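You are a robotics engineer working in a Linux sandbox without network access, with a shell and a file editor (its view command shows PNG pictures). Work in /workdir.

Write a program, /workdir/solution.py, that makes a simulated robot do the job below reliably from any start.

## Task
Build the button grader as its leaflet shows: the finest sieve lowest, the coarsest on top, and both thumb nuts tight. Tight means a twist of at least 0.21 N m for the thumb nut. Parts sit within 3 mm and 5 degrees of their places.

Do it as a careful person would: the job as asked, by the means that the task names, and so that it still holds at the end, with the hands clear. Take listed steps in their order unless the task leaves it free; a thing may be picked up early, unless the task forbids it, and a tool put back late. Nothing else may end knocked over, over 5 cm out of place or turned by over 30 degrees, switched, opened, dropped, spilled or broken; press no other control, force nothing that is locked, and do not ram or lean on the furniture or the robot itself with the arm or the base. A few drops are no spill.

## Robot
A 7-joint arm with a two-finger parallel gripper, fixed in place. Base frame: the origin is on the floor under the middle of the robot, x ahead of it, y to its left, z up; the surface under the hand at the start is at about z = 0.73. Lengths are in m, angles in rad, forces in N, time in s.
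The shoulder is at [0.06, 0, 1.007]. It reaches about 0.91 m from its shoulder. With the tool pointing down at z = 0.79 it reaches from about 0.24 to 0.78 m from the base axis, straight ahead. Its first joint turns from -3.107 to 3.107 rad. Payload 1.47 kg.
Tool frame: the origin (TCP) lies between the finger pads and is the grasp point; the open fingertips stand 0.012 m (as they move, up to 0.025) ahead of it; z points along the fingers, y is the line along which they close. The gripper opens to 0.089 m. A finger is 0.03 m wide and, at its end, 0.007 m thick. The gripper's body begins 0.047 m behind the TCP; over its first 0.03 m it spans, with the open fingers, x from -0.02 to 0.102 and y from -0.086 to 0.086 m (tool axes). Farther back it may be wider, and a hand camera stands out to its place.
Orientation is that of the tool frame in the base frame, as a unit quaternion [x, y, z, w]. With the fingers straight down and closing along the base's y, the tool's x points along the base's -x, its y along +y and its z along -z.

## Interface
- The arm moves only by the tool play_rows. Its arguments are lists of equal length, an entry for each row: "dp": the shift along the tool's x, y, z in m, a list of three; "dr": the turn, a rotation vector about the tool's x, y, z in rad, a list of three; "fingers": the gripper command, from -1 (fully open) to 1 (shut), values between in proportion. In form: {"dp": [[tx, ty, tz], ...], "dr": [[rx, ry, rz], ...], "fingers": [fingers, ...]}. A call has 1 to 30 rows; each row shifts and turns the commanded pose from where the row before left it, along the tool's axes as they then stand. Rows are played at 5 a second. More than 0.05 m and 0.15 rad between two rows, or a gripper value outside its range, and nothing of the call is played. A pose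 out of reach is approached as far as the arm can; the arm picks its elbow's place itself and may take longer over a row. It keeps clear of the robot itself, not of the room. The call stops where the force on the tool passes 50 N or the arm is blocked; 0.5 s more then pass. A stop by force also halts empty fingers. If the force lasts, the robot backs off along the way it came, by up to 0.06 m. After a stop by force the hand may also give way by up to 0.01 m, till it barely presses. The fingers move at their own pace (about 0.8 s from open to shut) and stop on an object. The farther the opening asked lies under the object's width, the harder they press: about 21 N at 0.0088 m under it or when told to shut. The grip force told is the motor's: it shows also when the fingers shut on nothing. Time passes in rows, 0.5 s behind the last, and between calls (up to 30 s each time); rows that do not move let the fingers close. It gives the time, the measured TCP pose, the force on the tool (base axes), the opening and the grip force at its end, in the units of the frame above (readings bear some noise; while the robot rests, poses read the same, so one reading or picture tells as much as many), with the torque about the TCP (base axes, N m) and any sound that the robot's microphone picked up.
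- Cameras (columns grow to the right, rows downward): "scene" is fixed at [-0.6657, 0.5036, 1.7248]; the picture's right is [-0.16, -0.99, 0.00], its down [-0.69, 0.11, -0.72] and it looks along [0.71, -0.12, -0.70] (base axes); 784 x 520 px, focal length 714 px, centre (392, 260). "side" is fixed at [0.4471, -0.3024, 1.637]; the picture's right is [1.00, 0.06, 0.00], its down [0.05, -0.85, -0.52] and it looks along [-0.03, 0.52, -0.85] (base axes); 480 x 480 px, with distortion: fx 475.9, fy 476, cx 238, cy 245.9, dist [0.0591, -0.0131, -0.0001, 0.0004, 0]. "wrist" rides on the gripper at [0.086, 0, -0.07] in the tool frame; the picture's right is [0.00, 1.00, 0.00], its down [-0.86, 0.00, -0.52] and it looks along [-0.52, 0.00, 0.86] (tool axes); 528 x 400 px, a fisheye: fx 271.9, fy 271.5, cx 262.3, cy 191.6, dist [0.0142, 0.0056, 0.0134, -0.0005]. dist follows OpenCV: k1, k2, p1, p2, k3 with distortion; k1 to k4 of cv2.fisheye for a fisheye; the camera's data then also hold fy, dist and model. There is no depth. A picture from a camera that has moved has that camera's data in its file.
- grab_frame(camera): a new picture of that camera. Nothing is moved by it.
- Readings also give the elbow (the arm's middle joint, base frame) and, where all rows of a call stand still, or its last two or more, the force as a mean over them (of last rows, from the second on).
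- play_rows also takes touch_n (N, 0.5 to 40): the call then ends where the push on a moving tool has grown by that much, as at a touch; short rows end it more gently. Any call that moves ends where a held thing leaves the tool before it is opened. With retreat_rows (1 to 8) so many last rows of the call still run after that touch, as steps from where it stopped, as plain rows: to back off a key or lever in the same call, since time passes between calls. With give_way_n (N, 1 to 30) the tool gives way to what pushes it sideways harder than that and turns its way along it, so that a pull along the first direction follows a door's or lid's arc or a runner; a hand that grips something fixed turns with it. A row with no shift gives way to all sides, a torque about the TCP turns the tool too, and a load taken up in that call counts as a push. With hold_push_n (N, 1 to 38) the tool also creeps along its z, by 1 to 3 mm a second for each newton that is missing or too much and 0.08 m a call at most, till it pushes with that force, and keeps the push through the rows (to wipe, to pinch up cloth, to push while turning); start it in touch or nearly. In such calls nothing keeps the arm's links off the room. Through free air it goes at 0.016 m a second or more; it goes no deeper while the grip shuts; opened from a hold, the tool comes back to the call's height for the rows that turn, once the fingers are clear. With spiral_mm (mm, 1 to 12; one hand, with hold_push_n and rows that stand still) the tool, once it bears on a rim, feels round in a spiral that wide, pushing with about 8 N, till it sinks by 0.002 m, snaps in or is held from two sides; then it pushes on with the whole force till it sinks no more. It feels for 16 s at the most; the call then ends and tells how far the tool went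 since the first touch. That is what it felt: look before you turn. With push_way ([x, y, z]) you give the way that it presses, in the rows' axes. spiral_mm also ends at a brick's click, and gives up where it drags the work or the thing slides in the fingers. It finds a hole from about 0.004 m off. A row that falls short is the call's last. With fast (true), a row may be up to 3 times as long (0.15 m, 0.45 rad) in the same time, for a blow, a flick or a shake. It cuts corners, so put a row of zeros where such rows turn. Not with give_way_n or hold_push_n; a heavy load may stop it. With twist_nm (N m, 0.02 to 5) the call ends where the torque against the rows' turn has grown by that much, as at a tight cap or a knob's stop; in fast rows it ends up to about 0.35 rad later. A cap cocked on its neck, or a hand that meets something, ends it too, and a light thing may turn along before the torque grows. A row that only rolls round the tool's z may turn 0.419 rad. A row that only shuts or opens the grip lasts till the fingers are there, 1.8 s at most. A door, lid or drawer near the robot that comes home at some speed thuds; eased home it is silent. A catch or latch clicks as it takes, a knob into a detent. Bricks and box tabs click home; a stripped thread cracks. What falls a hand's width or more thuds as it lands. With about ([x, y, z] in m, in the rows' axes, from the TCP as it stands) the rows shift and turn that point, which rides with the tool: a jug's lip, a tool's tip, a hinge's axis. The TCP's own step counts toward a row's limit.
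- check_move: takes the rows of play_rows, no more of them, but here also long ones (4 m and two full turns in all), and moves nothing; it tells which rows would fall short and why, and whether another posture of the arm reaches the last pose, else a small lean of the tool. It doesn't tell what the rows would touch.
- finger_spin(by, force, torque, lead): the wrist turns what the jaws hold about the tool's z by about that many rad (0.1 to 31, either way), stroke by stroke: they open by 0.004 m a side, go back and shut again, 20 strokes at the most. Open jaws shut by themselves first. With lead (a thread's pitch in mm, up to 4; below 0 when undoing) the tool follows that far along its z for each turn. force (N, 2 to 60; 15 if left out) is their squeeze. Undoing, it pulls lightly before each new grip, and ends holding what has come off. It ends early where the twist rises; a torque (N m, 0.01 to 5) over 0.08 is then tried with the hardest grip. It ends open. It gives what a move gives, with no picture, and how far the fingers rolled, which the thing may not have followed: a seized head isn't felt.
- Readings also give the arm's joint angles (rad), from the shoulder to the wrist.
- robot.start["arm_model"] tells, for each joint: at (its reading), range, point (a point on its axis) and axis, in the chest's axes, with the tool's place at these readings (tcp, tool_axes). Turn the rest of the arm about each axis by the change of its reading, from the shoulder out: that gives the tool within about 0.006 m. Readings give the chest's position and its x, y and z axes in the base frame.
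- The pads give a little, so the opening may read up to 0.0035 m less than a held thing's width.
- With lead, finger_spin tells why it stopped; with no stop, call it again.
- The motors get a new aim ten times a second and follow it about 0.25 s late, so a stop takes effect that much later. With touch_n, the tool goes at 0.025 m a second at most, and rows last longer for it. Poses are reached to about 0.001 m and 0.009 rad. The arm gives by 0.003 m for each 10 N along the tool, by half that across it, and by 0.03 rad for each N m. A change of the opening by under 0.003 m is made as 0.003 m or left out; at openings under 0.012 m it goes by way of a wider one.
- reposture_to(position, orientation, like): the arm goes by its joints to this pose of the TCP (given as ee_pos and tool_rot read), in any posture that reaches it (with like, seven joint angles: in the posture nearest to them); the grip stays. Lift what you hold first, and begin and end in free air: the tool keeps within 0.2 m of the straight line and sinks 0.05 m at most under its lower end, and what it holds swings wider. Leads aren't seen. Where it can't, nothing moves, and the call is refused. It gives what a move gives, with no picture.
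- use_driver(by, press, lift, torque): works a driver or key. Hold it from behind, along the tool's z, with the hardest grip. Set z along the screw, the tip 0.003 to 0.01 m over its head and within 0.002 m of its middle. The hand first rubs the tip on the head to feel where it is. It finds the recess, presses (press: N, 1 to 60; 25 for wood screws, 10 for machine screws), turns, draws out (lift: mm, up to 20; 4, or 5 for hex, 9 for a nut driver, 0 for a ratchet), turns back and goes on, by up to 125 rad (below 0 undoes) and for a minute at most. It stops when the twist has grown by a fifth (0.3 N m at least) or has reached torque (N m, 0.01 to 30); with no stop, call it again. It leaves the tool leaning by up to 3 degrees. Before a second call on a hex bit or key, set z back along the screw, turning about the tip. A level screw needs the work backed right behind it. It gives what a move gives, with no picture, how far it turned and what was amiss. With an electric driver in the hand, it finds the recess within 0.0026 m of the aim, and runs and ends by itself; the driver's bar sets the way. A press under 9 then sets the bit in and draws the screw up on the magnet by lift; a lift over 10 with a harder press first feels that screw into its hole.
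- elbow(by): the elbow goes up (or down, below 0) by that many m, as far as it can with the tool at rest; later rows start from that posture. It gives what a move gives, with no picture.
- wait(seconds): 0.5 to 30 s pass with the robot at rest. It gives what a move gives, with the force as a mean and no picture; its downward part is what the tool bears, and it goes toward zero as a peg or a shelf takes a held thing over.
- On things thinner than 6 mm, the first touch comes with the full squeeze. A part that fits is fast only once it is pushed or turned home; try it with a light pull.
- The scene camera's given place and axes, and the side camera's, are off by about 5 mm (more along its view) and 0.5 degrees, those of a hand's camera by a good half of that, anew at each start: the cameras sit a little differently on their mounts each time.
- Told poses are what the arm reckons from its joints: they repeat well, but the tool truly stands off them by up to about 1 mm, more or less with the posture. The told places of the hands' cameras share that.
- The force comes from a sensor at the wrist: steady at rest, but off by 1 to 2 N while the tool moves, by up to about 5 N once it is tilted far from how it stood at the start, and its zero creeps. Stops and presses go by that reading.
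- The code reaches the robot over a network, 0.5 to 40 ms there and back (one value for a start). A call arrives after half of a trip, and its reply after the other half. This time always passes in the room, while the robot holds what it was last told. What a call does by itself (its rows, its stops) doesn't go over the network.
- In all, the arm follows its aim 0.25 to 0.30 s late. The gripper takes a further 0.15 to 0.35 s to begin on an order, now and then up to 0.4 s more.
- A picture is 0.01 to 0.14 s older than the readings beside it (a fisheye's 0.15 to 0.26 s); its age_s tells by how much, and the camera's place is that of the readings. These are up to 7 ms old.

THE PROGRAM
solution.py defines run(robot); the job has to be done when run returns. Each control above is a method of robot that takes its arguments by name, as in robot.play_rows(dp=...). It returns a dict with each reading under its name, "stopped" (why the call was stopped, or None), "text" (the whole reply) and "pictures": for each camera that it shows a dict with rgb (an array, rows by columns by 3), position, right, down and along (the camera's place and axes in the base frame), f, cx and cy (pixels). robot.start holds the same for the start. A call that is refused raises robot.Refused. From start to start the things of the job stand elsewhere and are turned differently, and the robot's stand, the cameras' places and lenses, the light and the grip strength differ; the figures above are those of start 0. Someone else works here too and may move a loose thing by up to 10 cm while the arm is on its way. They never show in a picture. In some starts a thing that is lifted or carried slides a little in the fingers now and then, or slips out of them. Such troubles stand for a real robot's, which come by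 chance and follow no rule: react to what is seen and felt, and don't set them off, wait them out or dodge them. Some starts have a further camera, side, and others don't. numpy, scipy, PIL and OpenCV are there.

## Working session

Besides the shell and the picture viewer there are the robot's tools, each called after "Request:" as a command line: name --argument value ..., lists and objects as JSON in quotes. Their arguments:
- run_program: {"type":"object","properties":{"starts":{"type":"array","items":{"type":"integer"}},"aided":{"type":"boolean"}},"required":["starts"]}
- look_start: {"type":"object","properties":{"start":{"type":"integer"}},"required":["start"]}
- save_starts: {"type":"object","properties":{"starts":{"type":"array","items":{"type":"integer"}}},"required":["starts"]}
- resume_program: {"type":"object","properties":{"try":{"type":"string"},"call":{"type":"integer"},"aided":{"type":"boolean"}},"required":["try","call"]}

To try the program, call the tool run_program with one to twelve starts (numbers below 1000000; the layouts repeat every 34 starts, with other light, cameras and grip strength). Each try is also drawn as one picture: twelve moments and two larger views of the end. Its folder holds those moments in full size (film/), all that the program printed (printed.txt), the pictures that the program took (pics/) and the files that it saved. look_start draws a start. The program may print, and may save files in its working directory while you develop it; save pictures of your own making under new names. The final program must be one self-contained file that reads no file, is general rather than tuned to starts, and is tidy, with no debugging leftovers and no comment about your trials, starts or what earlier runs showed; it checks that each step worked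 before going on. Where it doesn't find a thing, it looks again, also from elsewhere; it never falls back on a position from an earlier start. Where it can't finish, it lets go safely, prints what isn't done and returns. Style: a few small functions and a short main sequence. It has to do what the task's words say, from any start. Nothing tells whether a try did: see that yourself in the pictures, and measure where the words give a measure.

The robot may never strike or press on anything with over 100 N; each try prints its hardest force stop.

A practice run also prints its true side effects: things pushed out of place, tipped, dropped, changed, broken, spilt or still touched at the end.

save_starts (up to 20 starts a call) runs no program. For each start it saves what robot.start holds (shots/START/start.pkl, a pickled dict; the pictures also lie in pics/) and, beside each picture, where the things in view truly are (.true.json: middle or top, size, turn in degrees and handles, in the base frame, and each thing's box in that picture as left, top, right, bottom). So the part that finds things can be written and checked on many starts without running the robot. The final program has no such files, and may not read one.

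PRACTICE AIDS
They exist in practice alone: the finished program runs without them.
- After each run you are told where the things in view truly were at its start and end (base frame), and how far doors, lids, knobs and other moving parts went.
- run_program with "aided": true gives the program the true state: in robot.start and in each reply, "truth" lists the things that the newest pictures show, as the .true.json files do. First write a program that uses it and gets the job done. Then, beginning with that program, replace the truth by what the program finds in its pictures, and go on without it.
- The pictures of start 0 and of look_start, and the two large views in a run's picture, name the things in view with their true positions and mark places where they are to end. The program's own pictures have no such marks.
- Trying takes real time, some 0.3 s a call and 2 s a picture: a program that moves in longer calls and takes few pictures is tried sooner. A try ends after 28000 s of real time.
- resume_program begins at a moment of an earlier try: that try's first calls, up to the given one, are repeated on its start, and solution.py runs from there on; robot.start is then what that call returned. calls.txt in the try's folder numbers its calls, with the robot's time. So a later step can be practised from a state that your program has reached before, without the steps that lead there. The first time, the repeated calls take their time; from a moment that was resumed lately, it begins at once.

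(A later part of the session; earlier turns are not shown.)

```bash
cd /workdir; cat src/p1_base.py src/p2_vision.py src/p3_arm.py
```

```text
"""Builds the button grader: pan, sieves from fine to coarse, cover, clamp bar, collars and thumb nuts.

Things are found by matching their outlines to pictures of the wrist camera. Poses are 4 x 4 matrices in the base frame.
"""
import contextlib
import itertools

import cv2
import numpy as np
from numpy.linalg import inv, norm
from scipy.spatial.transform import Rotation

X, Y, Z = np.eye(3)
MM, DEG = 0.001, np.pi / 180
ALONE = np.eye(4)
TABLE = 0.730
RANDOM = np.random.default_rng(0)


# ---------------------------------------------------------------- geometry

def pose(place=(0, 0, 0), turn=(0, 0, 0)):
    """One pose or many, from places and rotation vectors."""
    place, turn = np.broadcast_arrays(np.asarray(place, float), np.asarray(turn, float))
    frame = np.tile(np.eye(4), place.shape[:-1] + (1, 1))
    frame[..., :3, 3] = place
    frame[..., :3, :3] = Rotation.from_rotvec(turn.reshape(-1, 3).copy()).as_matrix().reshape(place.shape + (3,))
    return frame


def spin(angle, axis=Z):
    return pose(turn=np.multiply.outer(angle, axis))


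def nudge(steps):
    return pose(steps[..., :3], steps[..., 3:6])


def at(frame):
    return frame[..., :3, 3]


def moved(frame, points):
    return points @ np.swapaxes(frame[..., :3, :3], -1, -2) + frame[..., None, :3, 3]


def grid(*axes):
    return np.stack(np.meshgrid(*axes, indexing="ij"), -1).reshape(-1, len(axes))


def wrap(angle):
    return (angle + np.pi) % (2 * np.pi) - np.pi


def ramp(value, zero, one):
    return np.clip((value - zero) / (one - zero), 0, 1)


class Shape:
    """A rigid body of tubes (bore, radius, bottom, top, x) and boxes (half length, half width, bottom, top), in mm."""

    def __init__(self, tubes=(), boxes=()):
        self.tubes, self.boxes = np.reshape(tubes, (-1, 5)) * MM, np.reshape(boxes, (-1, 4)) * MM
        lines = []
        for bore, radius, bottom, top, x in self.tubes:
            for r, z in itertools.product([bore, radius] if bore else [radius], [bottom, top]):
                angle = np.linspace(0, 2 * np.pi, int(np.clip(r / MM * 2, 12, 40)) + 1)
                r /= np.cos(angle[1] / 2)
                lines.append(np.stack([x + r * np.cos(angle), r * np.sin(angle), z + 0 * angle], 1))
        for length, width, bottom, top in self.boxes:
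            for a, b in itertools.combinations(grid([-length, length], [-width, width], [bottom, top]), 2):
                if np.count_nonzero(a != b) == 1:
                    lines.append(np.linspace(a, b, int(np.clip(norm(a - b) / (8 * MM), 2, 24)) + 1))
        self.points = np.vstack([(line[1:] + line[:-1]) / 2 for line in lines])
        self.steps = np.vstack([line[1:] - line[:-1] for line in lines])
        flanks = []
        for _, radius, bottom, top, x in self.tubes:
            count = int(np.clip((top - bottom) / (4 * MM), 1, 12))
            step = (top - bottom) / count
            flanks += [(x, side * radius, bottom + (k + 0.5) * step, step) for k in range(count) for side in (-1, 1)]
        self.flanks = np.reshape(flanks, (-1, 4))
        self.size, self.dots = norm(self.points, axis=1).max(), np.pad(self.points, [(0, 0), (0, 1)])

    def outline(self, eyes):
        """For each eye: points on the creases and the silhouette, the edge's piece at each, and which are in sight."""
        x, radius, z, step = self.flanks.T
        dx, dy = eyes[:, :1] - x, eyes[:, 1:2]
        angle = np.arctan2(dy, dx) + np.arccos(np.clip(radius / np.hypot(dx, dy), -1, 1))
        flank = np.stack([x + radius * np.cos(angle), radius * np.sin(angle), z + 0 * angle], -1)
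        points = np.concatenate([np.broadcast_to(self.points, (len(eyes),) + self.points.shape), flank], 1)
        steps = np.vstack([self.steps, np.outer(step, Z)])
        return points, steps, ~self.blocks(points, eyes[:, None])

    def blocks(self, points, eyes, skin=0.15 * MM):
        """Whether the body stands between the points and the eyes."""
        px, py, pz = np.moveaxis(points, -1, 0).astype(np.float32)
        dx, dy, dz = np.moveaxis(eyes - points + 1e-9, -1, 0).astype(np.float32)

        def span(start, way, low, high):
            a, b = (float(low + skin) - start) / way, (float(high - skin) - start) / way
            return np.maximum(np.minimum(a, b), 0), np.maximum(a, b)

        blocked = np.zeros(dx.shape, bool)
        for bore, radius, bottom, top, x in self.tubes.tolist():
            first, last = span(pz, dz, bottom, top)
            nearest = np.clip(-((px - x) * dx + py * dy) / (dx * dx + dy * dy), first, last)
            entry, leaving, least = ((px - x + t * dx) ** 2 + (py + t * dy) ** 2 for t in (first, last, nearest))
            blocked |= (last > first) & (least < (radius - skin) ** 2) & (np.maximum(entry, leaving) > (bore + skin) ** 2)
        for length, width, bottom, top in self.boxes:
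            first, last = zip(span(px, dx, -length, length), span(py, dy, -width, width), span(pz, dz, bottom, top))
            blocked |= np.min(last, 0) > np.max(first, 0)
        return blocked

    def distance(self, points):
        """From the body, with its bores filled, to the points; below zero inside."""
        x, y, z = np.moveaxis(points, -1, 0)
        solids = [(np.hypot(x - middle, y) - radius, bottom, top) for _, radius, bottom, top, middle in self.tubes]
        solids += [(np.maximum(abs(x) - length, abs(y) - width), bottom, top) for length, width, bottom, top in self.boxes]
        gaps = [(aside, np.maximum(bottom - z, z - top)) for aside, bottom, top in solids]
        return np.min([np.where((a > 0) & (b > 0), np.hypot(a, b), np.maximum(a, b)) for a, b in gaps], 0)


# Origins: the middle of each loose part, the middle of the base's and the board's underside, the middle of the leaflet's foot.
POST = 74
RING = [(47.7, 50, -7, 14, 0), (41.6, 47.2, -14, -6, 0)]
SIEVE = Shape(RING)
PAN = Shape(RING + [(0, 46, -13, -12, 0)])
COVER = Shape([(0, 50, -7, -3.7, 0), (0, 47.2, -14, -7, 0), (0, 15.5, -3.7, 13.6, 0)])
BAR = Shape([(0, 4.4, 6.9, 7, x) for x in (-POST, POST)], [(90, 13, -7, 7)])
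COLLAR = Shape([(4.6, 11, -8, 8, 0)])
NUT = Shape([(0, 14.6, -4.3, 9.2, 0), (4.4, 7.5, -10, -4.3, 0)])
BASE = Shape([(48, 53, 13.3, 20.3, 0)] + [(0, 7.5, 13.3, 171, x) for x in (-POST, POST)]
             + [(0, 4, 171, 214, x) for x in (-POST, POST)], [(95, 62.5, 0, 13.3)])
BOARD = Shape(boxes=[(420, 160, 0, 9)])
LEAFLET = Shape(boxes=[(210, 1, 6, 306)])
REST = Shape(boxes=[(7, 22, -19, -7)])


def fingertip(opening):
    """How far the fingertips stand ahead of the TCP."""
    return np.interp(opening, [0, 0.018, 0.031, 0.044, 0.067, 0.089], [0.024, 0.025, 0.0245, 0.0234, 0.0192, 0.012])


# ---------------------------------------------------------------- vision

HUES = {"red": (2, 11, 0.4), "orange": (25, 8, 0.55), "yellow": (46, 8, 0.55), "green": (132, 22, 0.35),
        "blue": (220, 22, 0.35), "brass": (62, 34, 0.58)}  # hue, its range, least saturation


def sample(image, uv):
    flat = uv.reshape(-1, uv.shape[-2], 2).astype(np.float32)
    return cv2.remap(image, flat, None, cv2.INTER_LINEAR).reshape(uv.shape[:-1] + image.shape[2:])


class Picture:
    """A picture of the wrist camera. All share one correction of the camera's told place and one white balance."""

    correction = np.eye(4)
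    balance = np.ones(3, np.float32)

    def __init__(self, data, hand, opening):
        self.lens, self.hand, self.fields = data, hand, {}
        self.rgb = cv2.GaussianBlur(data["rgb"].astype(np.float32), (0, 0), 0.6)
        axes = Rotation.from_matrix(np.column_stack([data["right"], data["down"], data["along"]]))
        self.told = pose(data["position"], axes.as_rotvec())
        free = np.zeros(self.rgb.shape[:2], np.uint8)
        cv2.circle(free, (round(data["cx"]), round(data["cy"])), 295, 1, -1)
        free[345:] = 0
        for side, (thick, near, far) in itertools.product((-1, 1), [(7, 0, 20), (13, 17, 50), (60, 48, 90)]):
            corners = grid([-15, 15], [0, thick], [-far, -near]) * MM + [0, opening / 2, fingertip(opening)]
            uv = self.project(moved(hand, corners * [1, side, 1]))
            cv2.fillConvexPoly(free, cv2.convexHull(uv.round().astype(np.int32)), 0)
        self.free = cv2.erode(free, np.ones((7, 7)), borderValue=0).astype(np.float32)

    @property
    def camera(self):
        return self.told @ Picture.correction

    def project(self, points, frame=np.eye(4), camera=None):
        x, y, z = np.moveaxis(moved(inv(self.camera if camera is None else camera) @ frame, points), -1, 0)
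        aside = np.hypot(x, y) + 1e-9
        angle = np.minimum(np.arctan2(aside, z), 1.5)
        scale = angle * np.polyval([*self.lens["dist"][::-1], 1], angle * angle) / aside
        return np.stack([self.lens["f"] * scale * x + self.lens["cx"], self.lens["fy"] * scale * y + self.lens["cy"]], -1)

    def tint(self, colour):
        """How well each pixel fits the colour, from 0 to 1."""
        if colour not in self.fields:
            rgb = self.rgb * Picture.balance
            hue, saturation, value = np.moveaxis(cv2.cvtColor(rgb, cv2.COLOR_RGB2HSV), -1, 0)
            usual = float(np.median(rgb.min(2)[self.free > 0]))
            if colour in HUES:
                middle, spread, least = HUES[colour]
                fit = ramp(abs((hue - middle + 180) % 360 - 180), spread + 4, spread - 2) * ramp(saturation, least - 0.08, least + 0.08)
            elif colour == "white":
                fit = ramp(rgb.min(2) / usual, 1.0, 1.8) * ramp(saturation, 0.32, 0.22)
            else:
                fit = ramp(value / usual, 0.95, 0.7) * ramp(saturation, 0.4, 0.25)
            self.fields[colour] = (fit * self.free).astype(np.float32)
        return self.fields[colour]

    def edges(self, colour, blur):
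        """The edges' normals as vectors of twice their angle, blurred; with a hue, only edges beside that hue."""
        if (colour, blur) not in self.fields:
            if blur:
                field = cv2.GaussianBlur(self.edges(colour, 0), (0, 0), blur) * (2.5 * blur)
            else:
                gx, gy = (cv2.Sobel(self.rgb, -1, *order) / 8 for order in [(1, 0), (0, 1)])
                strength = np.sqrt((gx * gx + gy * gy).mean(2)) + 1e-3
                thin = cv2.Canny((gx * 8).astype(np.int16), (gy * 8).astype(np.int16), 8, 14, L2gradient=True) > 0
                weight = thin * self.free / (strength * (strength + 0.03 * float(np.median(self.rgb))))
                if colour in HUES:
                    weight *= cv2.dilate(self.tint(colour), np.ones((7, 7)))
                field = np.dstack([(gx * gx - gy * gy).mean(2), 2 * (gx * gy).mean(2)]) * weight[..., None]
            self.fields[colour, blur] = field
        return self.fields[colour, blur]

    def trace(self, shape, poses, screens=()):
        """The shape's outline at each pose: its points, their pixels and normals, and the length in sight at each."""
        points, steps, seen = shape.outline(moved(inv(poses), at(self.camera)[None])[:, 0])
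        uv = self.project(points, poses)
        along = self.project(points + 0.1 * steps, poses) - uv
        length = norm(along, axis=-1) + 1e-9
        middle = at(poses).mean(0)
        sight = np.linspace(at(self.camera), middle, 30)
        cone = np.linspace(5 * MM, 5 * MM + shape.size + norm(at(poses) - middle, axis=1).max(), 30)
        for screen, place in screens:
            if (screen.distance(moved(inv(place), sight)) < cone).any():
                seen &= ~screen.blocks(moved(inv(place) @ poses, points), at(inv(place) @ self.camera))
        return points, uv, along[..., ::-1] * [1, -1] / length[..., None], 10 * length * seen * (sample(self.free, uv) > 0.5)


def support(shape, colour, poses, pictures, blur=1.0, screens=()):
    """For each pose: the length of outline that lies on edges in the pictures, and the length in sight."""
    found = length = 0
    for picture in pictures:
        _, uv, normal, piece = picture.trace(shape, poses, screens)
        field, nx, ny = sample(picture.edges(colour, blur), uv), normal[..., 0], normal[..., 1]
        found = found + (piece * np.minimum(field[..., 0] * (nx * nx - ny * ny) + field[..., 1] * 2 * nx * ny, 1)).sum(1)
        length = length + piece.sum(1)
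    return found, length


def search(shape, colour, guesses, spread, pictures, screens=(), rounds=14, coarse=4.0, offset=ALONE):
    """The place that explains the most edges, with the shape at the offset on it. Ever fewer guesses are varied ever less."""
    def scores(places, blur):
        found, length = support(shape, colour, places @ offset, pictures, blur, screens)
        return found - 0.2 * length

    places = np.array(guesses)
    if len(places) > 300:
        score = np.concatenate([scores(batch, coarse) for batch in np.array_split(places, len(places) // 300)])
        places = places[np.argsort(-score)[:150]]
    for done in np.linspace(0, 1, rounds):
        blur = float(max(1, 2 ** round(np.log2(coarse) * (1 - 1.3 * done))))
        steps = RANDOM.normal(size=(len(places), max(200 // len(places), 6), 6)) * spread * 0.08 ** done
        steps[:, 0] = 0
        trials = places[:, None] @ nudge(steps * RANDOM.uniform(0.3, 1, steps.shape[:2] + (1,)))
        score = scores(trials.reshape(-1, 4, 4), blur).reshape(len(places), -1)
        kept = np.argsort(-score.max(1))[:max(2, int(len(places) * 0.8))]
        places = trials[kept, score.argmax(1)[kept]]
    return places[0]


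def edge_offsets(picture, uv, normal, reach):
    """How far along each normal the nearest clear edge lies, and how far that is to be trusted."""
    along = np.arange(-reach - 1, reach + 1.1, 0.25)
    profile = sample(picture.rgb, uv[:, None] + normal[:, None] * along[:, None])
    slope = norm(profile[:, 6:] - profile[:, :-6], axis=2)
    before, middle, after, along = slope[:, :-2], slope[:, 1:-1], slope[:, 2:], along[4:-4]
    peaks = middle * (middle >= before) * (middle > after)
    best = np.arange(len(uv)), np.argmax(peaks * np.exp(-2 * (along / reach) ** 2), 1)
    shift = 0.125 * (before - after)[best] / np.minimum((before - 2 * middle + after)[best], -1e-6)
    return along[best[1]] + shift, peaks[best] ** 2 / (peaks[best] ** 2 + 30 ** 2)


def polish(bodies, place, spread, pictures, screens=(), reach=2.0, calibrate=False):
    """Least squares of the outlines' distances to edges. The bodies are (shape, pose on the place) and move as one."""
    spread = np.r_[spread, np.repeat([4 * MM, 0.7 * DEG], 3) * calibrate]
    free = np.flatnonzero(spread)
    change, correction = np.zeros(12), Picture.correction
    for _ in range(6):
        tries = change + np.vstack([np.zeros(12), 1e-3 * np.diag(spread)[free]])
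        places, corrections = place @ nudge(tries), correction @ nudge(tries[:, 6:])
        Picture.correction = corrections[0]
        matrix, pull = np.eye(len(free)), -change[free] / spread[free]
        for picture, (shape, offset) in itertools.product(pictures, bodies):
            others = [*screens, *((other, places[0] @ where) for other, where in bodies if where is not offset)]
            points, uv, normal, piece = (a[0] for a in picture.trace(shape, places[:1] @ offset, others))
            seen = piece > 0.3
            if seen.any():
                miss, trust = edge_offsets(picture, uv[seen], normal[seen], reach)
                shifted = picture.project(points[seen], places[1:] @ offset, picture.told @ corrections[1:])
                slopes = ((shifted - uv[seen]) * normal[seen]).sum(2) / 1e-3
                weight = trust * np.minimum(piece[seen], 6) / 3 / (1 + (3 * miss / reach) ** 2) ** 2
                matrix, pull = matrix + slopes * weight @ slopes.T, pull + slopes @ (weight * miss)
        change[free] += np.linalg.solve(matrix, pull) * spread[free]
    return place @ nudge(change)


def blobs(colour, radii, pictures, frame, half, screens=()):
    """Places on the frame's plane where an annulus of the colour stands out from its surroundings, with their contrast."""
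    cell = 2.5 * MM
    xs, ys = (np.arange(-h, h, cell) for h in half)
    points = moved(frame, grid(xs, ys, [0])).reshape(len(xs), len(ys), 3)
    total = seen = 0
    for picture in pictures:
        uv, eye = picture.project(points), at(picture.camera)
        tint, weight = sample(picture.tint(colour), uv), norm(points - eye, axis=2) ** -4
        lit = tint > 0.02
        for shape, place in screens:
            local = moved(inv(place), points[lit])
            weight[lit] *= ~shape.blocks(local, at(inv(place) @ picture.camera)) & (shape.distance(local) > 3 * MM)
        total, seen = total + weight * tint, seen + weight * sample(picture.free, uv)
    inner, outer = radii
    span = np.arange(-round(1.7 * outer / cell) - 1, round(1.7 * outer / cell) + 2) * cell
    away = np.hypot(span, span[:, None])
    part, around = (away >= inner) & (away <= outer), (away > max(1.3 * outer, outer + 6 * MM)) & (away <= span[-1])
    sector = np.round(np.arctan2(span, span[:, None]) * 4 / np.pi) % 8
    masks = [part] + [around & (sector == k) for k in range(8)]
    inside, *beside = (cv2.filter2D(total / (seen + 1e-9), -1, mask / mask.sum()) for mask in masks)
    contrast = inside - np.sort(beside, 0)[-2:].mean(0)
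    peaks = (contrast == cv2.dilate(contrast, (away <= 1.5 * outer).astype(np.uint8))) & (contrast > 0.08)
    return sorted(zip(contrast[peaks], points[peaks]), key=lambda peak: -peak[0])


def quality(shape, colour, place, pictures, screens=()):
    """The share of the outline that lies on edges."""
    found, length = support(shape, colour, place[None], pictures, 1.0, screens)
    return found[0] / max(length[0], 40)


def mesh_turn(place, pictures):
    """By how much a sieve's wires are turned from the axes of its pose, within 45 degrees."""
    span = np.arange(-38, 38, 0.5) * MM
    points, angles, energy = grid(span, span, [-12 * MM]), np.arange(0, 180, 0.5) * DEG, 0
    for picture in pictures:
        uv = picture.project(points, place).reshape(len(span), len(span), 2)
        thin = cv2.morphologyEx(sample(picture.rgb, uv).mean(2), cv2.MORPH_TOPHAT, cv2.getStructuringElement(cv2.MORPH_ELLIPSE, (11, 11)))
        wires = (thin.clip(0, 25) - cv2.GaussianBlur(thin.clip(0, 25), (0, 0), 4)) * sample(picture.free, uv)
        seen = (norm(points[:, :2], axis=1) < 38 * MM) & ~SIEVE.blocks(points, at(inv(place) @ picture.camera))
        strips = (np.stack([np.cos(angles), np.sin(angles)], 1) @ points[seen, :2].T / 0.0007 + 60).astype(int)
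        energy = energy + np.array([(np.bincount(strip, wires.ravel()[seen]) ** 2).sum() for strip in strips])
    energy = energy.reshape(2, -1).sum(0)
    return wrap(4 * angles[np.argmax(sum(np.roll(energy, shift) for shift in range(-3, 4)))]) / 4


def label_turn(place, pictures, screens):
    """The quarter turn that brings the -y axis of a sieve's pose to its white label, or None while that is unseen."""
    def wall(middle, half):
        angle, z = grid((middle + np.linspace(-half, half, 9)) * DEG, np.linspace(0, 7, 4) * MM).T
        return np.stack([0.05 * np.sin(angle), -0.05 * np.cos(angle), z], 1)

    colourful = np.ones(4)
    for quarter, picture in itertools.product(range(4), pictures):
        side = place @ spin(quarter * np.pi / 2)
        way = at(inv(side) @ picture.camera) + 0.05 * Y
        patches = np.array([wall(0, 14), wall(np.copysign(28, way[0]), 6)])
        uv = picture.project(patches, side)
        seen = sample(picture.free, uv) > 0.5
        for shape, where in screens:
            seen &= ~shape.blocks(moved(inv(where) @ side, patches), at(inv(where) @ picture.camera))
        if -way[1] > 0.2 * norm(way) and seen.mean(1).min() > 0.7:
            rgb = sample(picture.rgb, uv) * Picture.balance + 1
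            label, beside = np.median(1 - rgb.min(2) / rgb.max(2), 1)
            colourful[quarter] = min(colourful[quarter], label / beside)
    return np.argmin(colourful) * np.pi / 2 if colourful.min() < 0.58 else None


# ---------------------------------------------------------------- the arm

SHOULDER = np.array([0.06, 0, 1.007])
CAMERA = np.array([0.086, 0, -0.07])


class Trouble(Exception):
    """A step didn't work, and may be tried again."""


class Lost(Exception):
    """The job can't be finished."""


def tool(yaw, lean=0.0, place=(0, 0, 0)):
    """Fingers down and the camera looking along yaw; a lean above zero lowers the camera."""
    return pose(place) @ spin(yaw) @ np.diag([-1.0, 1, -1, 1]) @ spin(lean, -Y)


def lifted(frame, height):
    return pose(np.multiply.outer(height, Z)) @ frame


def sidestep(frame, step):
    """The frame shifted along x and y, and turned round the vertical by a way measured at the studs."""
    turned = spin(step[2] / (POST * MM)) @ frame
    turned[:3, 3] = at(frame) + [*step[:2], 0]
    return turned


def tilt(frame):
    return np.arccos(np.clip(frame[..., 2, 2], -1, 1))


def bearing(places):
    return np.arctan2(places[..., 1], places[..., 0] - SHOULDER[0])


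def attitude(hands):
    """The hand's lean as a level rotation vector, and its roll from the middle of the last joint's range."""
    axis = np.cross(-Z, hands[..., :3, 2])
    lean = axis / (norm(axis, axis=-1, keepdims=True) + 1e-9) * (np.pi - tilt(hands))[..., None]
    upright = pose(turn=-lean) @ hands
    return lean, wrap(np.arctan2(upright[..., 1, 0], upright[..., 0, 0]) - bearing(at(hands)))


def reachable(hands):
    """Whether the arm gets there with its elbow up, neither stretched nor folded, and with its wrist bent downward."""
    way = hands[..., :3, 2]
    wrist = at(hands) - 0.247 * way - SHOULDER
    stretch, out = np.hypot((wrist * way).sum(-1), norm(np.cross(wrist, way), axis=-1) - 0.076), norm(wrist[..., :2], axis=-1)
    forearm = np.arccos(np.clip((0.0346 + stretch ** 2) / (0.702 * stretch), -1, 1)) - np.arctan2(wrist[..., 2], out - 0.076) + 0.22
    bend = np.arctan2(-way[..., 2], (way * wrist)[..., :2].sum(-1) / out) - forearm
    return (stretch < 0.638) & (stretch > 0.175) & (bend > 0.22) & (abs(attitude(hands)[1]) < 2.7)


def between(start, end, step):
    """Poses after start, up to end; the hand turns the way that its last joint can."""
    (lean, roll), places = attitude(np.array([start, end])), at(np.array([start, end]))
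    yaw = roll + bearing(places) - np.pi
    if abs(wrap(yaw[1] - yaw[0])) < 0.3:
        yaw[1] = yaw[0] + wrap(yaw[1] - yaw[0])
    count = int(max(norm(places[1] - places[0]) / step, (abs(yaw[1] - yaw[0]) + norm(lean[1] - lean[0])) / 0.14)) + 1
    place, lean, yaw = (np.linspace(*ends, count + 1)[1:] for ends in (places, lean, yaw))
    return pose(place, lean) @ tool(yaw)


def hand_spheres(opening):
    """Spheres (x, y, z, radius) in the tool frame that stand for the fingers, the gripper, the camera and the wrist."""
    tip, half = fingertip(opening) / MM, opening / 2 / MM
    side = [(x, half + y, tip - z, 0) for x in (-15, -7.5, 0, 7.5, 15) for y, z in [(0, 0), (7, 0), (13, 8), (0, 17), (13, 19), (13, 30)]]
    side += [(x, half + 10, tip - 50, 9) for x in (-9, 9)] + [(x, y, -50, 3) for x in (-17, 27) for y in (8, 25, 42)]
    side += [(0, half + 21, tip - 60, 10), (0, 42 + 0.7 * half, -46 - 0.3 * half, 13), (0, 45 + 0.5 * half, -75, 15),
             (5, 11, -70, 25), (5, 30, -70, 25), (0, 20, -100, 32), (-45, 8, -97, 17), (92, 6, -83, 19)]
    middle = [(0, 0, z, 44) for z in (-140, -180, -220, -260)] + [(-42, 0, -122, 26), (68, 0, -102, 11), (50, 0, -114, 11)]
    return np.vstack([side, np.multiply(side, [1, -1, 1, 1]), middle]) * MM


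class Arm:
    def __init__(self, robot):
        self.robot, self.state = robot, robot.start
        self.aim, self.fingers = self.hand, -1.0

    @property
    def hand(self):
        return pose(self.state["ee_pos"], Rotation.from_quat(self.state["tool_rot"]).as_rotvec())

    @property
    def opening(self):
        return self.state["width"]

    def call(self, control, **arguments):
        try:
            return getattr(self.robot, control)(**arguments)
        except self.robot.Refused as refusal:
            raise Trouble(f"the robot refused a move ({refusal})") from refusal

    def rows(self, poses):
        steps = inv([self.aim, *poses[:-1]]) @ poses
        turns = Rotation.from_matrix(steps[:, :3, :3]).as_rotvec()
        return {"dp": at(steps).tolist(), "dr": turns.tolist(), "fingers": [self.fingers] * len(poses)}

    def can_follow(self, poses):
        few = poses[np.unique(np.linspace(0, len(poses) - 1, 30).round().astype(int))]
        return not self.call("check_move", **self.rows(few)).get("would fall short")

    def play(self, poses, **options):
        """Follows the poses; tells whether it came to the last one."""
        for first in range(0, len(poses), 30):
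            batch = np.array(poses[first:first + 30])
            self.state, self.aim = self.call("play_rows", **self.rows(batch), **options), batch[-1]
            miss = norm(at(self.hand) - at(self.aim))
            if self.state["stopped"] or miss > 1.8 * MM:
                self.aim = self.hand
            if self.state["stopped"] or miss > 8 * MM:
                return False
        return True

    def move(self, goal, step=0.03, **options):
        return self.play([*between(self.aim, goal, step), goal], **options)

    def ease(self, goal):
        """A slow move that must not meet anything."""
        if not self.move(goal, 0.005, touch_n=6):
            raise Trouble(self.state["stopped"] or "the arm fell short")

    def trim(self, goal):
        """Small moves till the hand reads as at the goal."""
        self.ease(goal)
        for _ in range(3):
            if norm((at(self.hand) - at(goal))[:2]) > 0.5 * MM:
                self.aim = self.hand
                self.ease(goal)

    def press(self, force, rows, wiggle=0.0, **options):
        """Creeps straight down till the hand pushes with the force; with wiggle, it circles out that far and back."""
        share = np.linspace(0, 1, rows)
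        steps = np.cos(np.outer(share, [20, 20, 45]) - [0, np.pi / 2, 0]) * np.interp(share, [0, 0.8, 1], [0, wiggle, 0])[:, None]
        poses = [sidestep(self.aim, step * [1, 1, 0.25]) for step in steps]
        self.play(poses, hold_push_n=force, push_way=(-Z @ self.aim[:3, :3]).tolist(), **options)
        self.aim = self.hand

    def rub(self):
        """What pushes the hand sideways, along x and y and round the vertical (as a force at the studs)."""
        return np.r_[self.state["ft_force"][:2], self.state["moment"][2] / (POST * MM)]

    def peck(self, depth, calm):
        """Lifts a part that has caught on a stud, shifts it at random and away from what rubs, and lowers it again by touch."""
        self.play([sidestep(lifted(self.aim, 2 * MM), RANDOM.normal(size=3) * [0.4, 0.4, 0.25] * MM)] * 3)
        self.play([sidestep(self.hand, np.clip((self.rub() - calm) / 4, -0.7, 0.7) * MM)] * 2)
        self.move(lifted(self.aim, -depth - 2 * MM), 0.003, touch_n=3)

    def grip(self, opening):
        self.fingers = float(np.clip(1 - opening / 0.0444, -1, 1))
        self.play([self.aim] * 3)

    def right_elbow(self):
        """Long moves let the elbow drift sideways; this brings it back up, by steps that hardly move the hand."""
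        for _ in range(3):
            joints = np.array(self.state["joint angles"])
            if joints[5] < 0:  # a wrist that has flipped over swings wide on its way back
                self.move(lifted(self.aim, 1.15 - self.aim[2, 3]))
                joints = np.array([bearing(at(self.aim)), 0, 0, 1.8, 0, 1.4, 0])
            elif abs(joints[2]) > 0.4:
                joints[:5:2] += ([bearing(at(self.aim)), 0, 0] - joints[:5:2]) * min(1, 0.8 / abs(joints[2]))
            else:
                return
            with contextlib.suppress(Trouble):
                self.state = self.call("reposture_to", position=self.state["ee_pos"], orientation=self.state["tool_rot"], like=joints.tolist())
                self.aim = self.hand

    def spin(self, **options):
        self.state = self.call("finger_spin", **options)
        self.aim, self.fingers = self.hand, 1 - self.opening / 0.0444

    def picture(self):
        return Picture(self.call("grab_frame", camera="wrist")["pictures"]["wrist"], self.hand, self.opening)
```

```bash
cd /workdir; cat src/p4_world.py src/p5_find.py
```

```text
# ---------------------------------------------------------------- the things on the table

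class Thing:
    """Its seat is its place in the finished grader, in the base's axes, and it meets the grader a way (entry) above that."""

    def __init__(self, name, shape, colour=None, seat=(0, 0, 0), entry=0):
        self.name, self.shape, self.colour = name, shape, colour
        self.seat, self.entry = pose(np.multiply(seat, MM)), entry * MM
        self.pose, self.placed, self.not_at = None, False, []
        self.tries = self.misses = 0  # goes at it so far, and grasps that have failed in a row
        self.keyed = self.label_seen = False  # a keyed part's label is to face the front

    def hope(self, place):
        """A place counts for less each time that the thing has turned out not to be there."""
        return 3.0 ** -sum(norm(place - wrong) < 0.025 for wrong in self.not_at)


def leaflet_parts():
    """The parts in the leaflet's order; the sieves go from the 10 mm mesh to the 25 mm mesh."""
    sieves = enumerate(["blue", "green", "yellow", "orange", "red"])
    return [Thing("catch pan", PAN, "white", (0, 0, 30), 7),
            *(Thing(colour + " sieve", SIEVE, colour, (0, 0, 51 + 21 * k), 7) for k, colour in sieves),
            Thing("cover", COVER, "black", (0, 0, 156), 7),
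            Thing("clamp bar", BAR, None, (0, 0, 178), 43),
            *(Thing(side + " collar", COLLAR, "white", (x, 0, 193), 29) for side, x in [("right", POST), ("left", -POST)]),
            *(Thing(side + " thumb nut", NUT, "brass", (x, 0, 211), 13) for side, x in [("right", POST), ("left", -POST)])]


class Bench:
    """The arm, where the things are known to be, and what the hand holds."""

    def __init__(self, robot):
        self.arm, self.parts = Arm(robot), leaflet_parts()
        self.base, self.board, self.leaflet = Thing("base", BASE), Thing("board", BOARD), Thing("leaflet", LEAFLET)
        self.rests = [Thing("rest", REST), Thing("rest", REST)]  # the bar waits on them
        self.held = self.grip = None  # the held part, and the hand's pose in that part's axes

    def things(self, but=()):
        everything = [self.base, self.board, self.leaflet, *self.rests, *self.parts]
        return [thing for thing in everything if thing.pose is not None and thing is not self.held and thing not in but]

    def screens(self, but=()):
        """What may hide a thing from the camera."""
        screens = [(thing.shape, thing.pose) for thing in self.things([self.board, *self.rests, *but])]
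        return screens + [(self.held.shape, self.arm.hand @ inv(self.grip))] if self.held and self.held not in but else screens

    def clearance(self, frames, spheres, but=()):
        """For each frame: the least gap from its spheres to the table, the things and the bounds of the work space."""
        points = moved(frames, spheres[:, :3])
        gaps = np.minimum(points[..., 2] - TABLE, 1.45 - points[..., 2])
        if self.board.pose is not None:
            gaps = np.minimum(gaps, 0.63 - abs(moved(inv(self.board.pose), points)[..., 0]))
        for thing in self.things(but):
            near = norm(points - at(thing.pose), axis=-1) < thing.shape.size + 0.07
            gaps[near] = np.minimum(gaps[near], thing.shape.distance(moved(inv(thing.pose), points[near])))
        return (gaps - spheres[:, 3]).min(-1)

    def room(self, points, but=()):
        """How far each point is from the nearest thing that stands on the board or the table."""
        return np.min([thing.shape.distance(moved(inv(thing.pose), points)) for thing in self.things([self.board, *but])], 0)

    def load(self):
        """The spheres of the hand and of what it holds."""
        spheres = hand_spheres(self.arm.opening)
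        if self.held:
            spheres = np.vstack([spheres, np.pad(moved(inv(self.grip), self.held.shape.points[::2]), [(0, 0), (0, 1)])])
        return spheres

    def ground(self, place):
        on_board = self.board.shape.distance(moved(inv(self.board.pose), (place * [1, 1, 0] + Z * TABLE)[None]))[0] < 1e-4
        return TABLE + on_board * BOARD.boxes[0, 3]


def routes(bench, start, goal):
    """Corners of ways to the goal: up, across to a via point, up or down there, across and down. Low and short ways first."""
    front = at(bench.base.pose @ pose([0, -0.13, 0]))
    inward = [SHOULDER + (at(end) - SHOULDER) * 0.8 for end in (start, goal)]
    found = []
    for height, via, turned in itertools.product(np.arange(0.8, 1.13, 0.025), [at(goal), at(start), front, *inward], [goal, start]):
        first, second = (max(end[2, 3], height) for end in (start, goal))
        corners = np.array([start, start, turned, turned, goal, goal])
        corners[2:4, :2, 3], corners[1:5, 2, 3] = via[:2], [first, first, second, second]
        legs = norm(np.diff(at(corners), axis=0), axis=1)
        found.append((legs @ (1 + 8 * (corners[1:, 2, 3] - TABLE) * bool(bench.held)) + 0.01 * height, corners))
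    return [corners for _, corners in sorted(found, key=lambda entry: entry[0])]


def plan_way(bench, goal, checks=6):
    """The rows of a free way to the goal, or None."""
    arm, spheres, tried = bench.arm, bench.load(), set()
    margin = min(9 * MM, *(bench.clearance(np.array([arm.aim, goal]), spheres) - MM))
    for corners in routes(bench, arm.aim, goal):
        key = corners.round(4).tobytes()
        if key in tried or not reachable(corners[2:]).all():
            continue
        tried.add(key)
        legs = [(a, b) for a, b in zip(corners, corners[1:]) if not np.allclose(a, b)] or [(goal, goal)]
        level = [between(a, b, 0.012) for a, b in legs if not np.allclose(a[:2], b[:2])]
        if all((bench.clearance(leg, spheres) > 10 * MM).all() for leg in level):
            rows = np.vstack([[*between(a, b, 0.035), b] for a, b in legs])
            if (bench.clearance(rows, spheres) > margin).all():
                if arm.can_follow(rows):
                    return rows
                checks -= 1
                if not checks:
                    break
    return None


def travel(bench, goals, **options):
    """Goes to one of the first goals that has a free way; tells which."""
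    if not bench.held and bench.clearance(bench.arm.aim[None], bench.load())[0] > 45 * MM:
        bench.arm.right_elbow()
    for number in [k for k in (0, 1, 2, 3, 4, 5, 6, 9, 13, 20, 30, 45, 70) if k < len(goals)]:
        rows = plan_way(bench, goals[number])
        if rows is not None:
            if not bench.arm.play(rows, **options):
                raise Trouble(bench.arm.state["stopped"] or "the arm fell short")
            return number
    raise Trouble("no free way")


def look(bench, target, offset):
    """A picture of the target, from as near to the offset as the hand can get."""
    count = 4000
    eyes = target + offset + RANDOM.normal(size=(count, 3)) * RANDOM.uniform(0, 0.1, (count, 1))
    lean = RANDOM.uniform(-35, 25, count) * DEG
    hands = tool(RANDOM.uniform(-np.pi, np.pi, count), lean, eyes) @ pose(-CAMERA)
    x, y, z = (moved(inv(hands), target[None])[:, 0] - CAMERA).T
    cost = norm(eyes - target - offset, axis=1) / 0.02 + abs(attitude(hands)[1] - attitude(bench.arm.aim)[1]) / 2 + abs(lean)
    good = np.flatnonzero(reachable(hands) & (abs(np.arctan2(-x, z) - 20 * DEG) < 9 * DEG) & (abs(y / z) < 0.5) & (z > 0.13))
    good = good[bench.clearance(hands[good], bench.load()) > 20 * MM]
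    travel(bench, hands[good[np.argsort(cost[good])]])
    return bench.arm.picture()


# ---------------------------------------------------------------- finding things

FLAT = np.array([15 * MM, 15 * MM, 0, 0, 0, 8 * DEG])  # how far a thing that lies flat may be off
TURNS = np.arange(24) * 15 * DEG
LEANS = {SIEVE: [5, 45], PAN: [5, 45], COVER: [5, 45], COLLAR: [10, 90], NUT: [0, 35, 90, 180]}
BLOB = {SIEVE: (0.04, 0.052), PAN: (0, 0.05), COVER: (0, 0.05), COLLAR: (0, 0.011), NUT: (0, 0.015)}
CLEAR = {SIEVE: 0.25, PAN: 0.45, COVER: 0.35, BAR: 0.45, COLLAR: 0.35, NUT: 0.24, BASE: 0.35}  # least quality of a true match


def around(place, far, step, turns):
    """Poses on a level grid round the place."""
    span = np.arange(-far, far + step / 2, step)
    x, y, turn = grid(span, span, turns).T
    return place @ pose(np.stack([x, y, 0 * x], 1), np.outer(turn, Z))


def level(place):
    """The pose, turned upright."""
    return pose(at(place), Z * np.arctan2(place[1, 0] - place[0, 1], place[0, 0] + place[1, 1]))


def find_base(bench, side):
    """Seeks the base by its edges, in two pictures of the table at that side of the robot."""
    arm, pictures = bench.arm, []
    arm.move(lifted(arm.aim, 1.1 - arm.aim[2, 3]))
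    arm.play(arm.aim @ spin(np.linspace(0, -arm.state["joint angles"][6], 12)))
    arm.right_elbow()
    for yaw in side - 12 * DEG, side + 12 * DEG:
        arm.move(spin(yaw) @ tool(np.pi, -25 * DEG, [0.48, 0, 1.2]) @ pose(-CAMERA))
        pictures.append(arm.picture())
    guesses = around(spin(side) @ pose([0.55, 0, TABLE + BOARD.boxes[0, 3]]), 0.42, 0.017, TURNS[:12])
    base = search(BASE, None, guesses[abs(norm(at(guesses)[:, :2], axis=1) - 0.57) < 0.23], FLAT, pictures)
    if quality(BASE, None, base, pictures) < CLEAR[BASE]:
        raise Trouble("the base isn't to be seen")
    bench.base.pose = base if base[:3, 1] @ at(base) > 0 else base @ spin(np.pi)


def overview(bench, stray=0.0):
    """Pictures from above the left, the middle and the right of the board; stray varies the viewpoints."""
    pictures, frame = [], bench.base.pose if bench.board.pose is None else bench.board.pose @ pose(0.05 * Y)
    for x in sorted([-0.28, 0, 0.3], key=lambda x: x * at(inv(frame) @ bench.arm.aim)[0], reverse=True):
        eye, lean = np.array([x, 0, 1.13 - frame[2, 3]]) + stray * RANDOM.uniform(-1, 1, 3) * [1, 1, 0.2], -20 * DEG - 3 * stray
        travel(bench, [frame @ tool(-np.pi / 2, lean, eye * [k, 1, 1] + (k - 1) * 0.3 * Y) @ pose(-CAMERA) for k in (1, 0.8, 0.6)])
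        pictures.append(bench.arm.picture())
    return pictures


def calibrate(bench):
    """Corrects the camera's place from views all round the base, then finds the board and the leaflet."""
    base, pictures = bench.base, []
    for roll, lean in np.array([(100, -10), (50, 0), (-50, 0), (-100, -10)]) * DEG:
        hand = tool(bearing(at(base.pose)) + np.pi + roll, lean, at(base.pose) + Z * 0.09) @ pose([0.155, 0, -0.257] - CAMERA)
        inward = (SHOULDER - at(base.pose)) * [1, 1, 0]
        travel(bench, [pose(inward * share) @ hand for share in np.arange(0, 0.4, 0.06)])
        pictures.append(bench.arm.picture())
    pictures += overview(bench)
    base.pose = search(BASE, None, [base.pose], FLAT, pictures)
    for reach in (6, 3, 2, 1.5):
        base.pose = polish([(BASE, ALONE)], base.pose, FLAT, pictures, reach=reach, calibrate=True)
    if quality(BASE, None, base.pose, pictures) < 0.45:
        raise Trouble("the views of the base don't agree")
    on_table = lifted(base.pose, TABLE - base.pose[2, 3])
    board = search(BOARD, None, around(on_table @ pose(-0.05 * Y), 0.12, 0.01, [0]), FLAT * [1, 1, 1, 1, 1, 0.3], pictures[4:])
    bench.board.pose = polish([(BOARD, ALONE)], board, FLAT, pictures)
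    uv = pictures[5].project(grid(np.arange(-0.3, 0.3, 0.02), np.arange(-0.14, 0.14, 0.02), [0.009]), bench.board.pose)[None]
    grey = np.median(sample(pictures[5].rgb, uv)[0], 0)
    Picture.balance = grey.mean() / grey
    guesses = around(bench.board.pose @ pose(0.22 * Y), 0.16, 0.016, np.arange(-15, 16, 5) * DEG) @ spin(-30 * DEG, X)
    leaflet = search(LEAFLET, None, guesses, np.array([10 * MM, 10 * MM, 4 * MM, DEG, DEG, 2 * DEG]), pictures)
    bench.leaflet.pose = leaflet if quality(LEAFLET, None, leaflet, pictures) > 0.3 else None
    return pictures[4:]


def spot_bar(bench, part, last, pictures):
    """The bar mirrors the room and has no colour of its own: it is sought by its edges, near its last place or in front of
    the base, then farther round that, then all over the board."""
    likely = bench.base.pose @ pose([0, -0.155, 0.019]) if last is None else last
    turns, spread = np.arange(0, 180, 10) * DEG, np.array([8 * MM, 8 * MM, 6 * MM, 0, 3 * DEG, 5 * DEG])
    near = around(lifted(level(likely), TABLE + 0.022 - likely[2, 3]), 0.14, 0.01, turns)
    anywhere = around(lifted(bench.board.pose, 0.022), 0.48, 0.012, turns)
    finds = [(0.28, last)]
    for odds, guesses in (1, [likely]), (0.9, near), (0.8, anywhere[abs(at(inv(bench.board.pose) @ anywhere)[:, 1]) < 0.18]):
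        found = search(BAR, None, guesses, spread, pictures, bench.screens())
        if BASE.distance(moved(inv(bench.base.pose) @ found, BAR.points)).min() > -4.5 * MM:
            finds.append((odds * quality(BAR, None, found, pictures, bench.screens()) * part.hope(at(found)) ** 0.25, found))
        if finds[-1][0] > 0.37:
            break
    return max(finds, key=lambda find: find[0])[1]


def spot(bench, part, pictures):
    """The part's rough pose, or None. It is sought on the table and, as less likely, on top of the grader."""
    top = max([20 * MM] + [other.seat[2, 3] + 7 * MM for other in bench.parts if other.placed and other.shape not in (COLLAR, NUT)])
    planes = [(1.0, bench.board.pose @ pose([0, 0.075, 0.02]), (0.58, 0.255)), (0.5, lifted(bench.base.pose, top + 0.014), (0.12, 0.09))]
    shape, screens, finds = part.shape, bench.screens(), []
    for odds, frame, half in planes:
        for contrast, place in blobs(part.colour, BLOB[shape], pictures, frame, half, screens)[:2 + len(part.not_at)]:
            found, merit = pose(place), contrast * odds * part.hope(place)
            if shape not in (COLLAR, NUT):
                found = search(shape, part.colour, [found], 1.5 * freedom(shape, 6 * MM), pictures, screens, 10)
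                merit *= ramp(quality(shape, part.colour, found, pictures, screens) / CLEAR[shape], 0.5, 1.2)
            finds.append((merit, found))
    merit, found = max(finds, key=lambda find: find[0], default=(0, None))
    return found if merit else None


def survey(bench, pictures):
    """Finds the grader again, and roughly all parts that are still loose."""
    loose = [part for part in bench.parts if not part.placed]
    last = {part: part.pose for part in loose}
    for part in loose:
        part.pose = None
    find_grader(bench, pictures)
    for part in sorted(loose, key=lambda part: [SIEVE, COVER, PAN, BAR, NUT, COLLAR].index(part.shape)):
        if part.shape is BAR:
            part.pose = spot_bar(bench, part, last[part], pictures)
            if part.pose is not None and bench.rests[0].pose is None:
                bench.rests[0].pose, bench.rests[1].pose = (part.pose @ pose(side * 0.045 * X) for side in (-1, 1))
        else:
            part.pose = spot(bench, part, pictures)


def get_bearings(bench):
    """Finds the base, the camera's true place and the parts; where that fails, it begins again from elsewhere."""
    for side in np.clip(bearing(at(bench.arm.aim)), -1, 1), *np.array([45, 0, -45, 25, -25, 75, -75]) * DEG:
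        try:
            find_base(bench, side)
            return survey(bench, calibrate(bench))
        except Trouble as trouble:
            print(f"{trouble}; looking again")
            Picture.correction, bench.board.pose, bench.leaflet.pose = np.eye(4), None, None
    raise Lost("the grader's base isn't to be found")


def find_grader(bench, pictures):
    """Measures the base afresh, as it is loose; what is on it goes along."""
    base, placed = bench.base, [part for part in bench.parts if part.placed]
    on_studs = [part for part in placed if part.shape in (BAR, COLLAR)]
    screens = bench.screens([base])
    found = search(BASE, None, [base.pose], FLAT / 4, pictures, screens, rounds=6, coarse=2.0)
    if quality(BASE, None, found, pictures, screens) < CLEAR[BASE] and len(pictures) > 1:
        screens = bench.screens([base, *placed])
        found = search(BASE, None, around(base.pose, 0.11, 0.01, np.arange(-30, 31, 10) * DEG), FLAT / 2, pictures, screens)
    if quality(BASE, None, found, pictures, screens) < 0.8 * CLEAR[BASE]:
        raise Trouble("the base isn't where it was seen")
    for refined in False, True:
        if refined:
            bodies = [(BASE, ALONE)] + [(part.shape, part.seat) for part in on_studs]
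            found = polish(bodies, found, FLAT / 4, pictures, bench.screens([base, *on_studs]))
        for part in placed:
            part.pose = found @ inv(base.pose) @ part.pose
        base.pose = found


def freedom(shape, shift):
    """How far a part may be off along and about its axes, when its outline may be off by the shift."""
    turn = min(shift / shape.size, 0.2)
    return np.array([shift, shift, shift, 0, turn, turn] if shape is BAR else [shift, shift, shift, turn, turn, 0])


def best_fit(bench, part, pictures):
    """Each way that the part may lie is fitted by itself, till its place has settled; one that floats or sinks counts for less."""
    shape, screens, found = part.shape, bench.screens([part]), part.pose

    def merit(place):
        on_edges, length = support(shape, part.colour, place[None], pictures, 1.0, screens)
        gap = bench.clearance(place[None], shape.dots, [part])
        return ((on_edges - 0.2 * length) * (1 - 0.3 * ramp(abs(gap), 2 * MM, 4 * MM)))[0]

    def refit(place, shift, coarse):
        starts = [[place]] + [pose(at(place)) @ spin(TURNS[::2]) @ spin(lean * DEG, Y) for lean in LEANS.get(shape, [])]
        if shape is BAR:
            starts.append(place @ pose(np.outer(np.linspace(-0.1, 0.1, 26), X)))
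        return max((search(shape, part.colour, start, freedom(shape, shift), pictures, screens, 9, coarse) for start in starts), key=merit)

    for _ in range(4):
        before, found = found, refit(found, 6 * MM, 4.0)
        if norm(at(found) - at(before)) < 6 * MM:
            break
    return refit(found, 3 * MM, 2.0)


def measure(bench, part, pictures):
    """The part's pose from close pictures, whichever way it lies."""
    shape, screens, spread = part.shape, bench.screens([part]), freedom(part.shape, 6 * MM)
    found = polish([(shape, ALONE)], best_fit(bench, part, pictures), spread, pictures, screens)
    sunk = shape in (COLLAR, NUT) and bench.clearance(found[None], shape.dots, [part])[0] < -4.5 * MM
    if sunk or quality(shape, part.colour, found, pictures, screens) < CLEAR[shape]:
        part.not_at.append(at(part.pose))
        raise Trouble("it isn't where it was seen")
    if shape in (COLLAR, BAR) and found[2, 2] < 0:
        found = found @ spin(np.pi, X)
    if tilt(found) < (8 if shape is NUT else 3) * DEG:
        found, standing = level(found), bench.ground(at(found)) - shape.points[:, 2].min()
        found[2, 3] = standing if abs(found[2, 3] - standing) < 3 * MM else found[2, 3]
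        return polish([(shape, ALONE)], found, spread * [1, 1, 0, 0, 0, 1], pictures, screens)
    return found if shape is BAR else pose(at(found), Z * np.arctan2(found[1, 2], found[0, 2])) @ spin(tilt(found), Y)


def examine(bench, part):
    """Looks at the part from near and from several sides, and goes round a sieve till its label shows."""
    sides, far = ((55, -55, -170), 0.75) if part.shape in (COLLAR, NUT) else ((42, -42), 1)
    first = 1 if attitude(bench.arm.aim)[1] < 0 else -1
    offsets = [(bench.base.pose @ spin(first * side * DEG))[:3, :3] @ [0, -0.14 * far, 0.18 * far] for side in sides]
    pictures = [look(bench, at(part.pose), offset) for offset in offsets]
    part.pose = measure(bench, part, pictures)
    if part.shape is SIEVE:
        part.pose = part.pose @ spin(mesh_turn(part.pose, pictures))
        unseen = sorted(part.pose @ spin(TURNS[::6]), key=lambda side: side[:3, 1] @ bench.base.pose[:3, 1])
        while (turn := label_turn(part.pose, pictures, bench.screens([part]))) is None and unseen and tilt(part.pose) < 25 * DEG:
            with contextlib.suppress(Trouble):
                pictures.append(look(bench, at(part.pose), unseen.pop()[:3, :3] @ [0, -0.16, 0.17]))
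        part.pose, part.keyed, part.label_seen = part.pose @ spin(turn or 0.0), part.tries < 8, turn is not None


def locate(bench, part):
    """Finds the part exactly; where it isn't at its last place, the whole table is searched again from other viewpoints."""
    for attempt in range(5):
        if attempt or part.pose is None:
            survey(bench, overview(bench, 0.02 * attempt))
        if part.pose is not None:
            try:
                return examine(bench, part)
            except Trouble as trouble:
                print(f"{part.name}: {trouble}; looking again")
    raise Lost("it isn't to be found")
```

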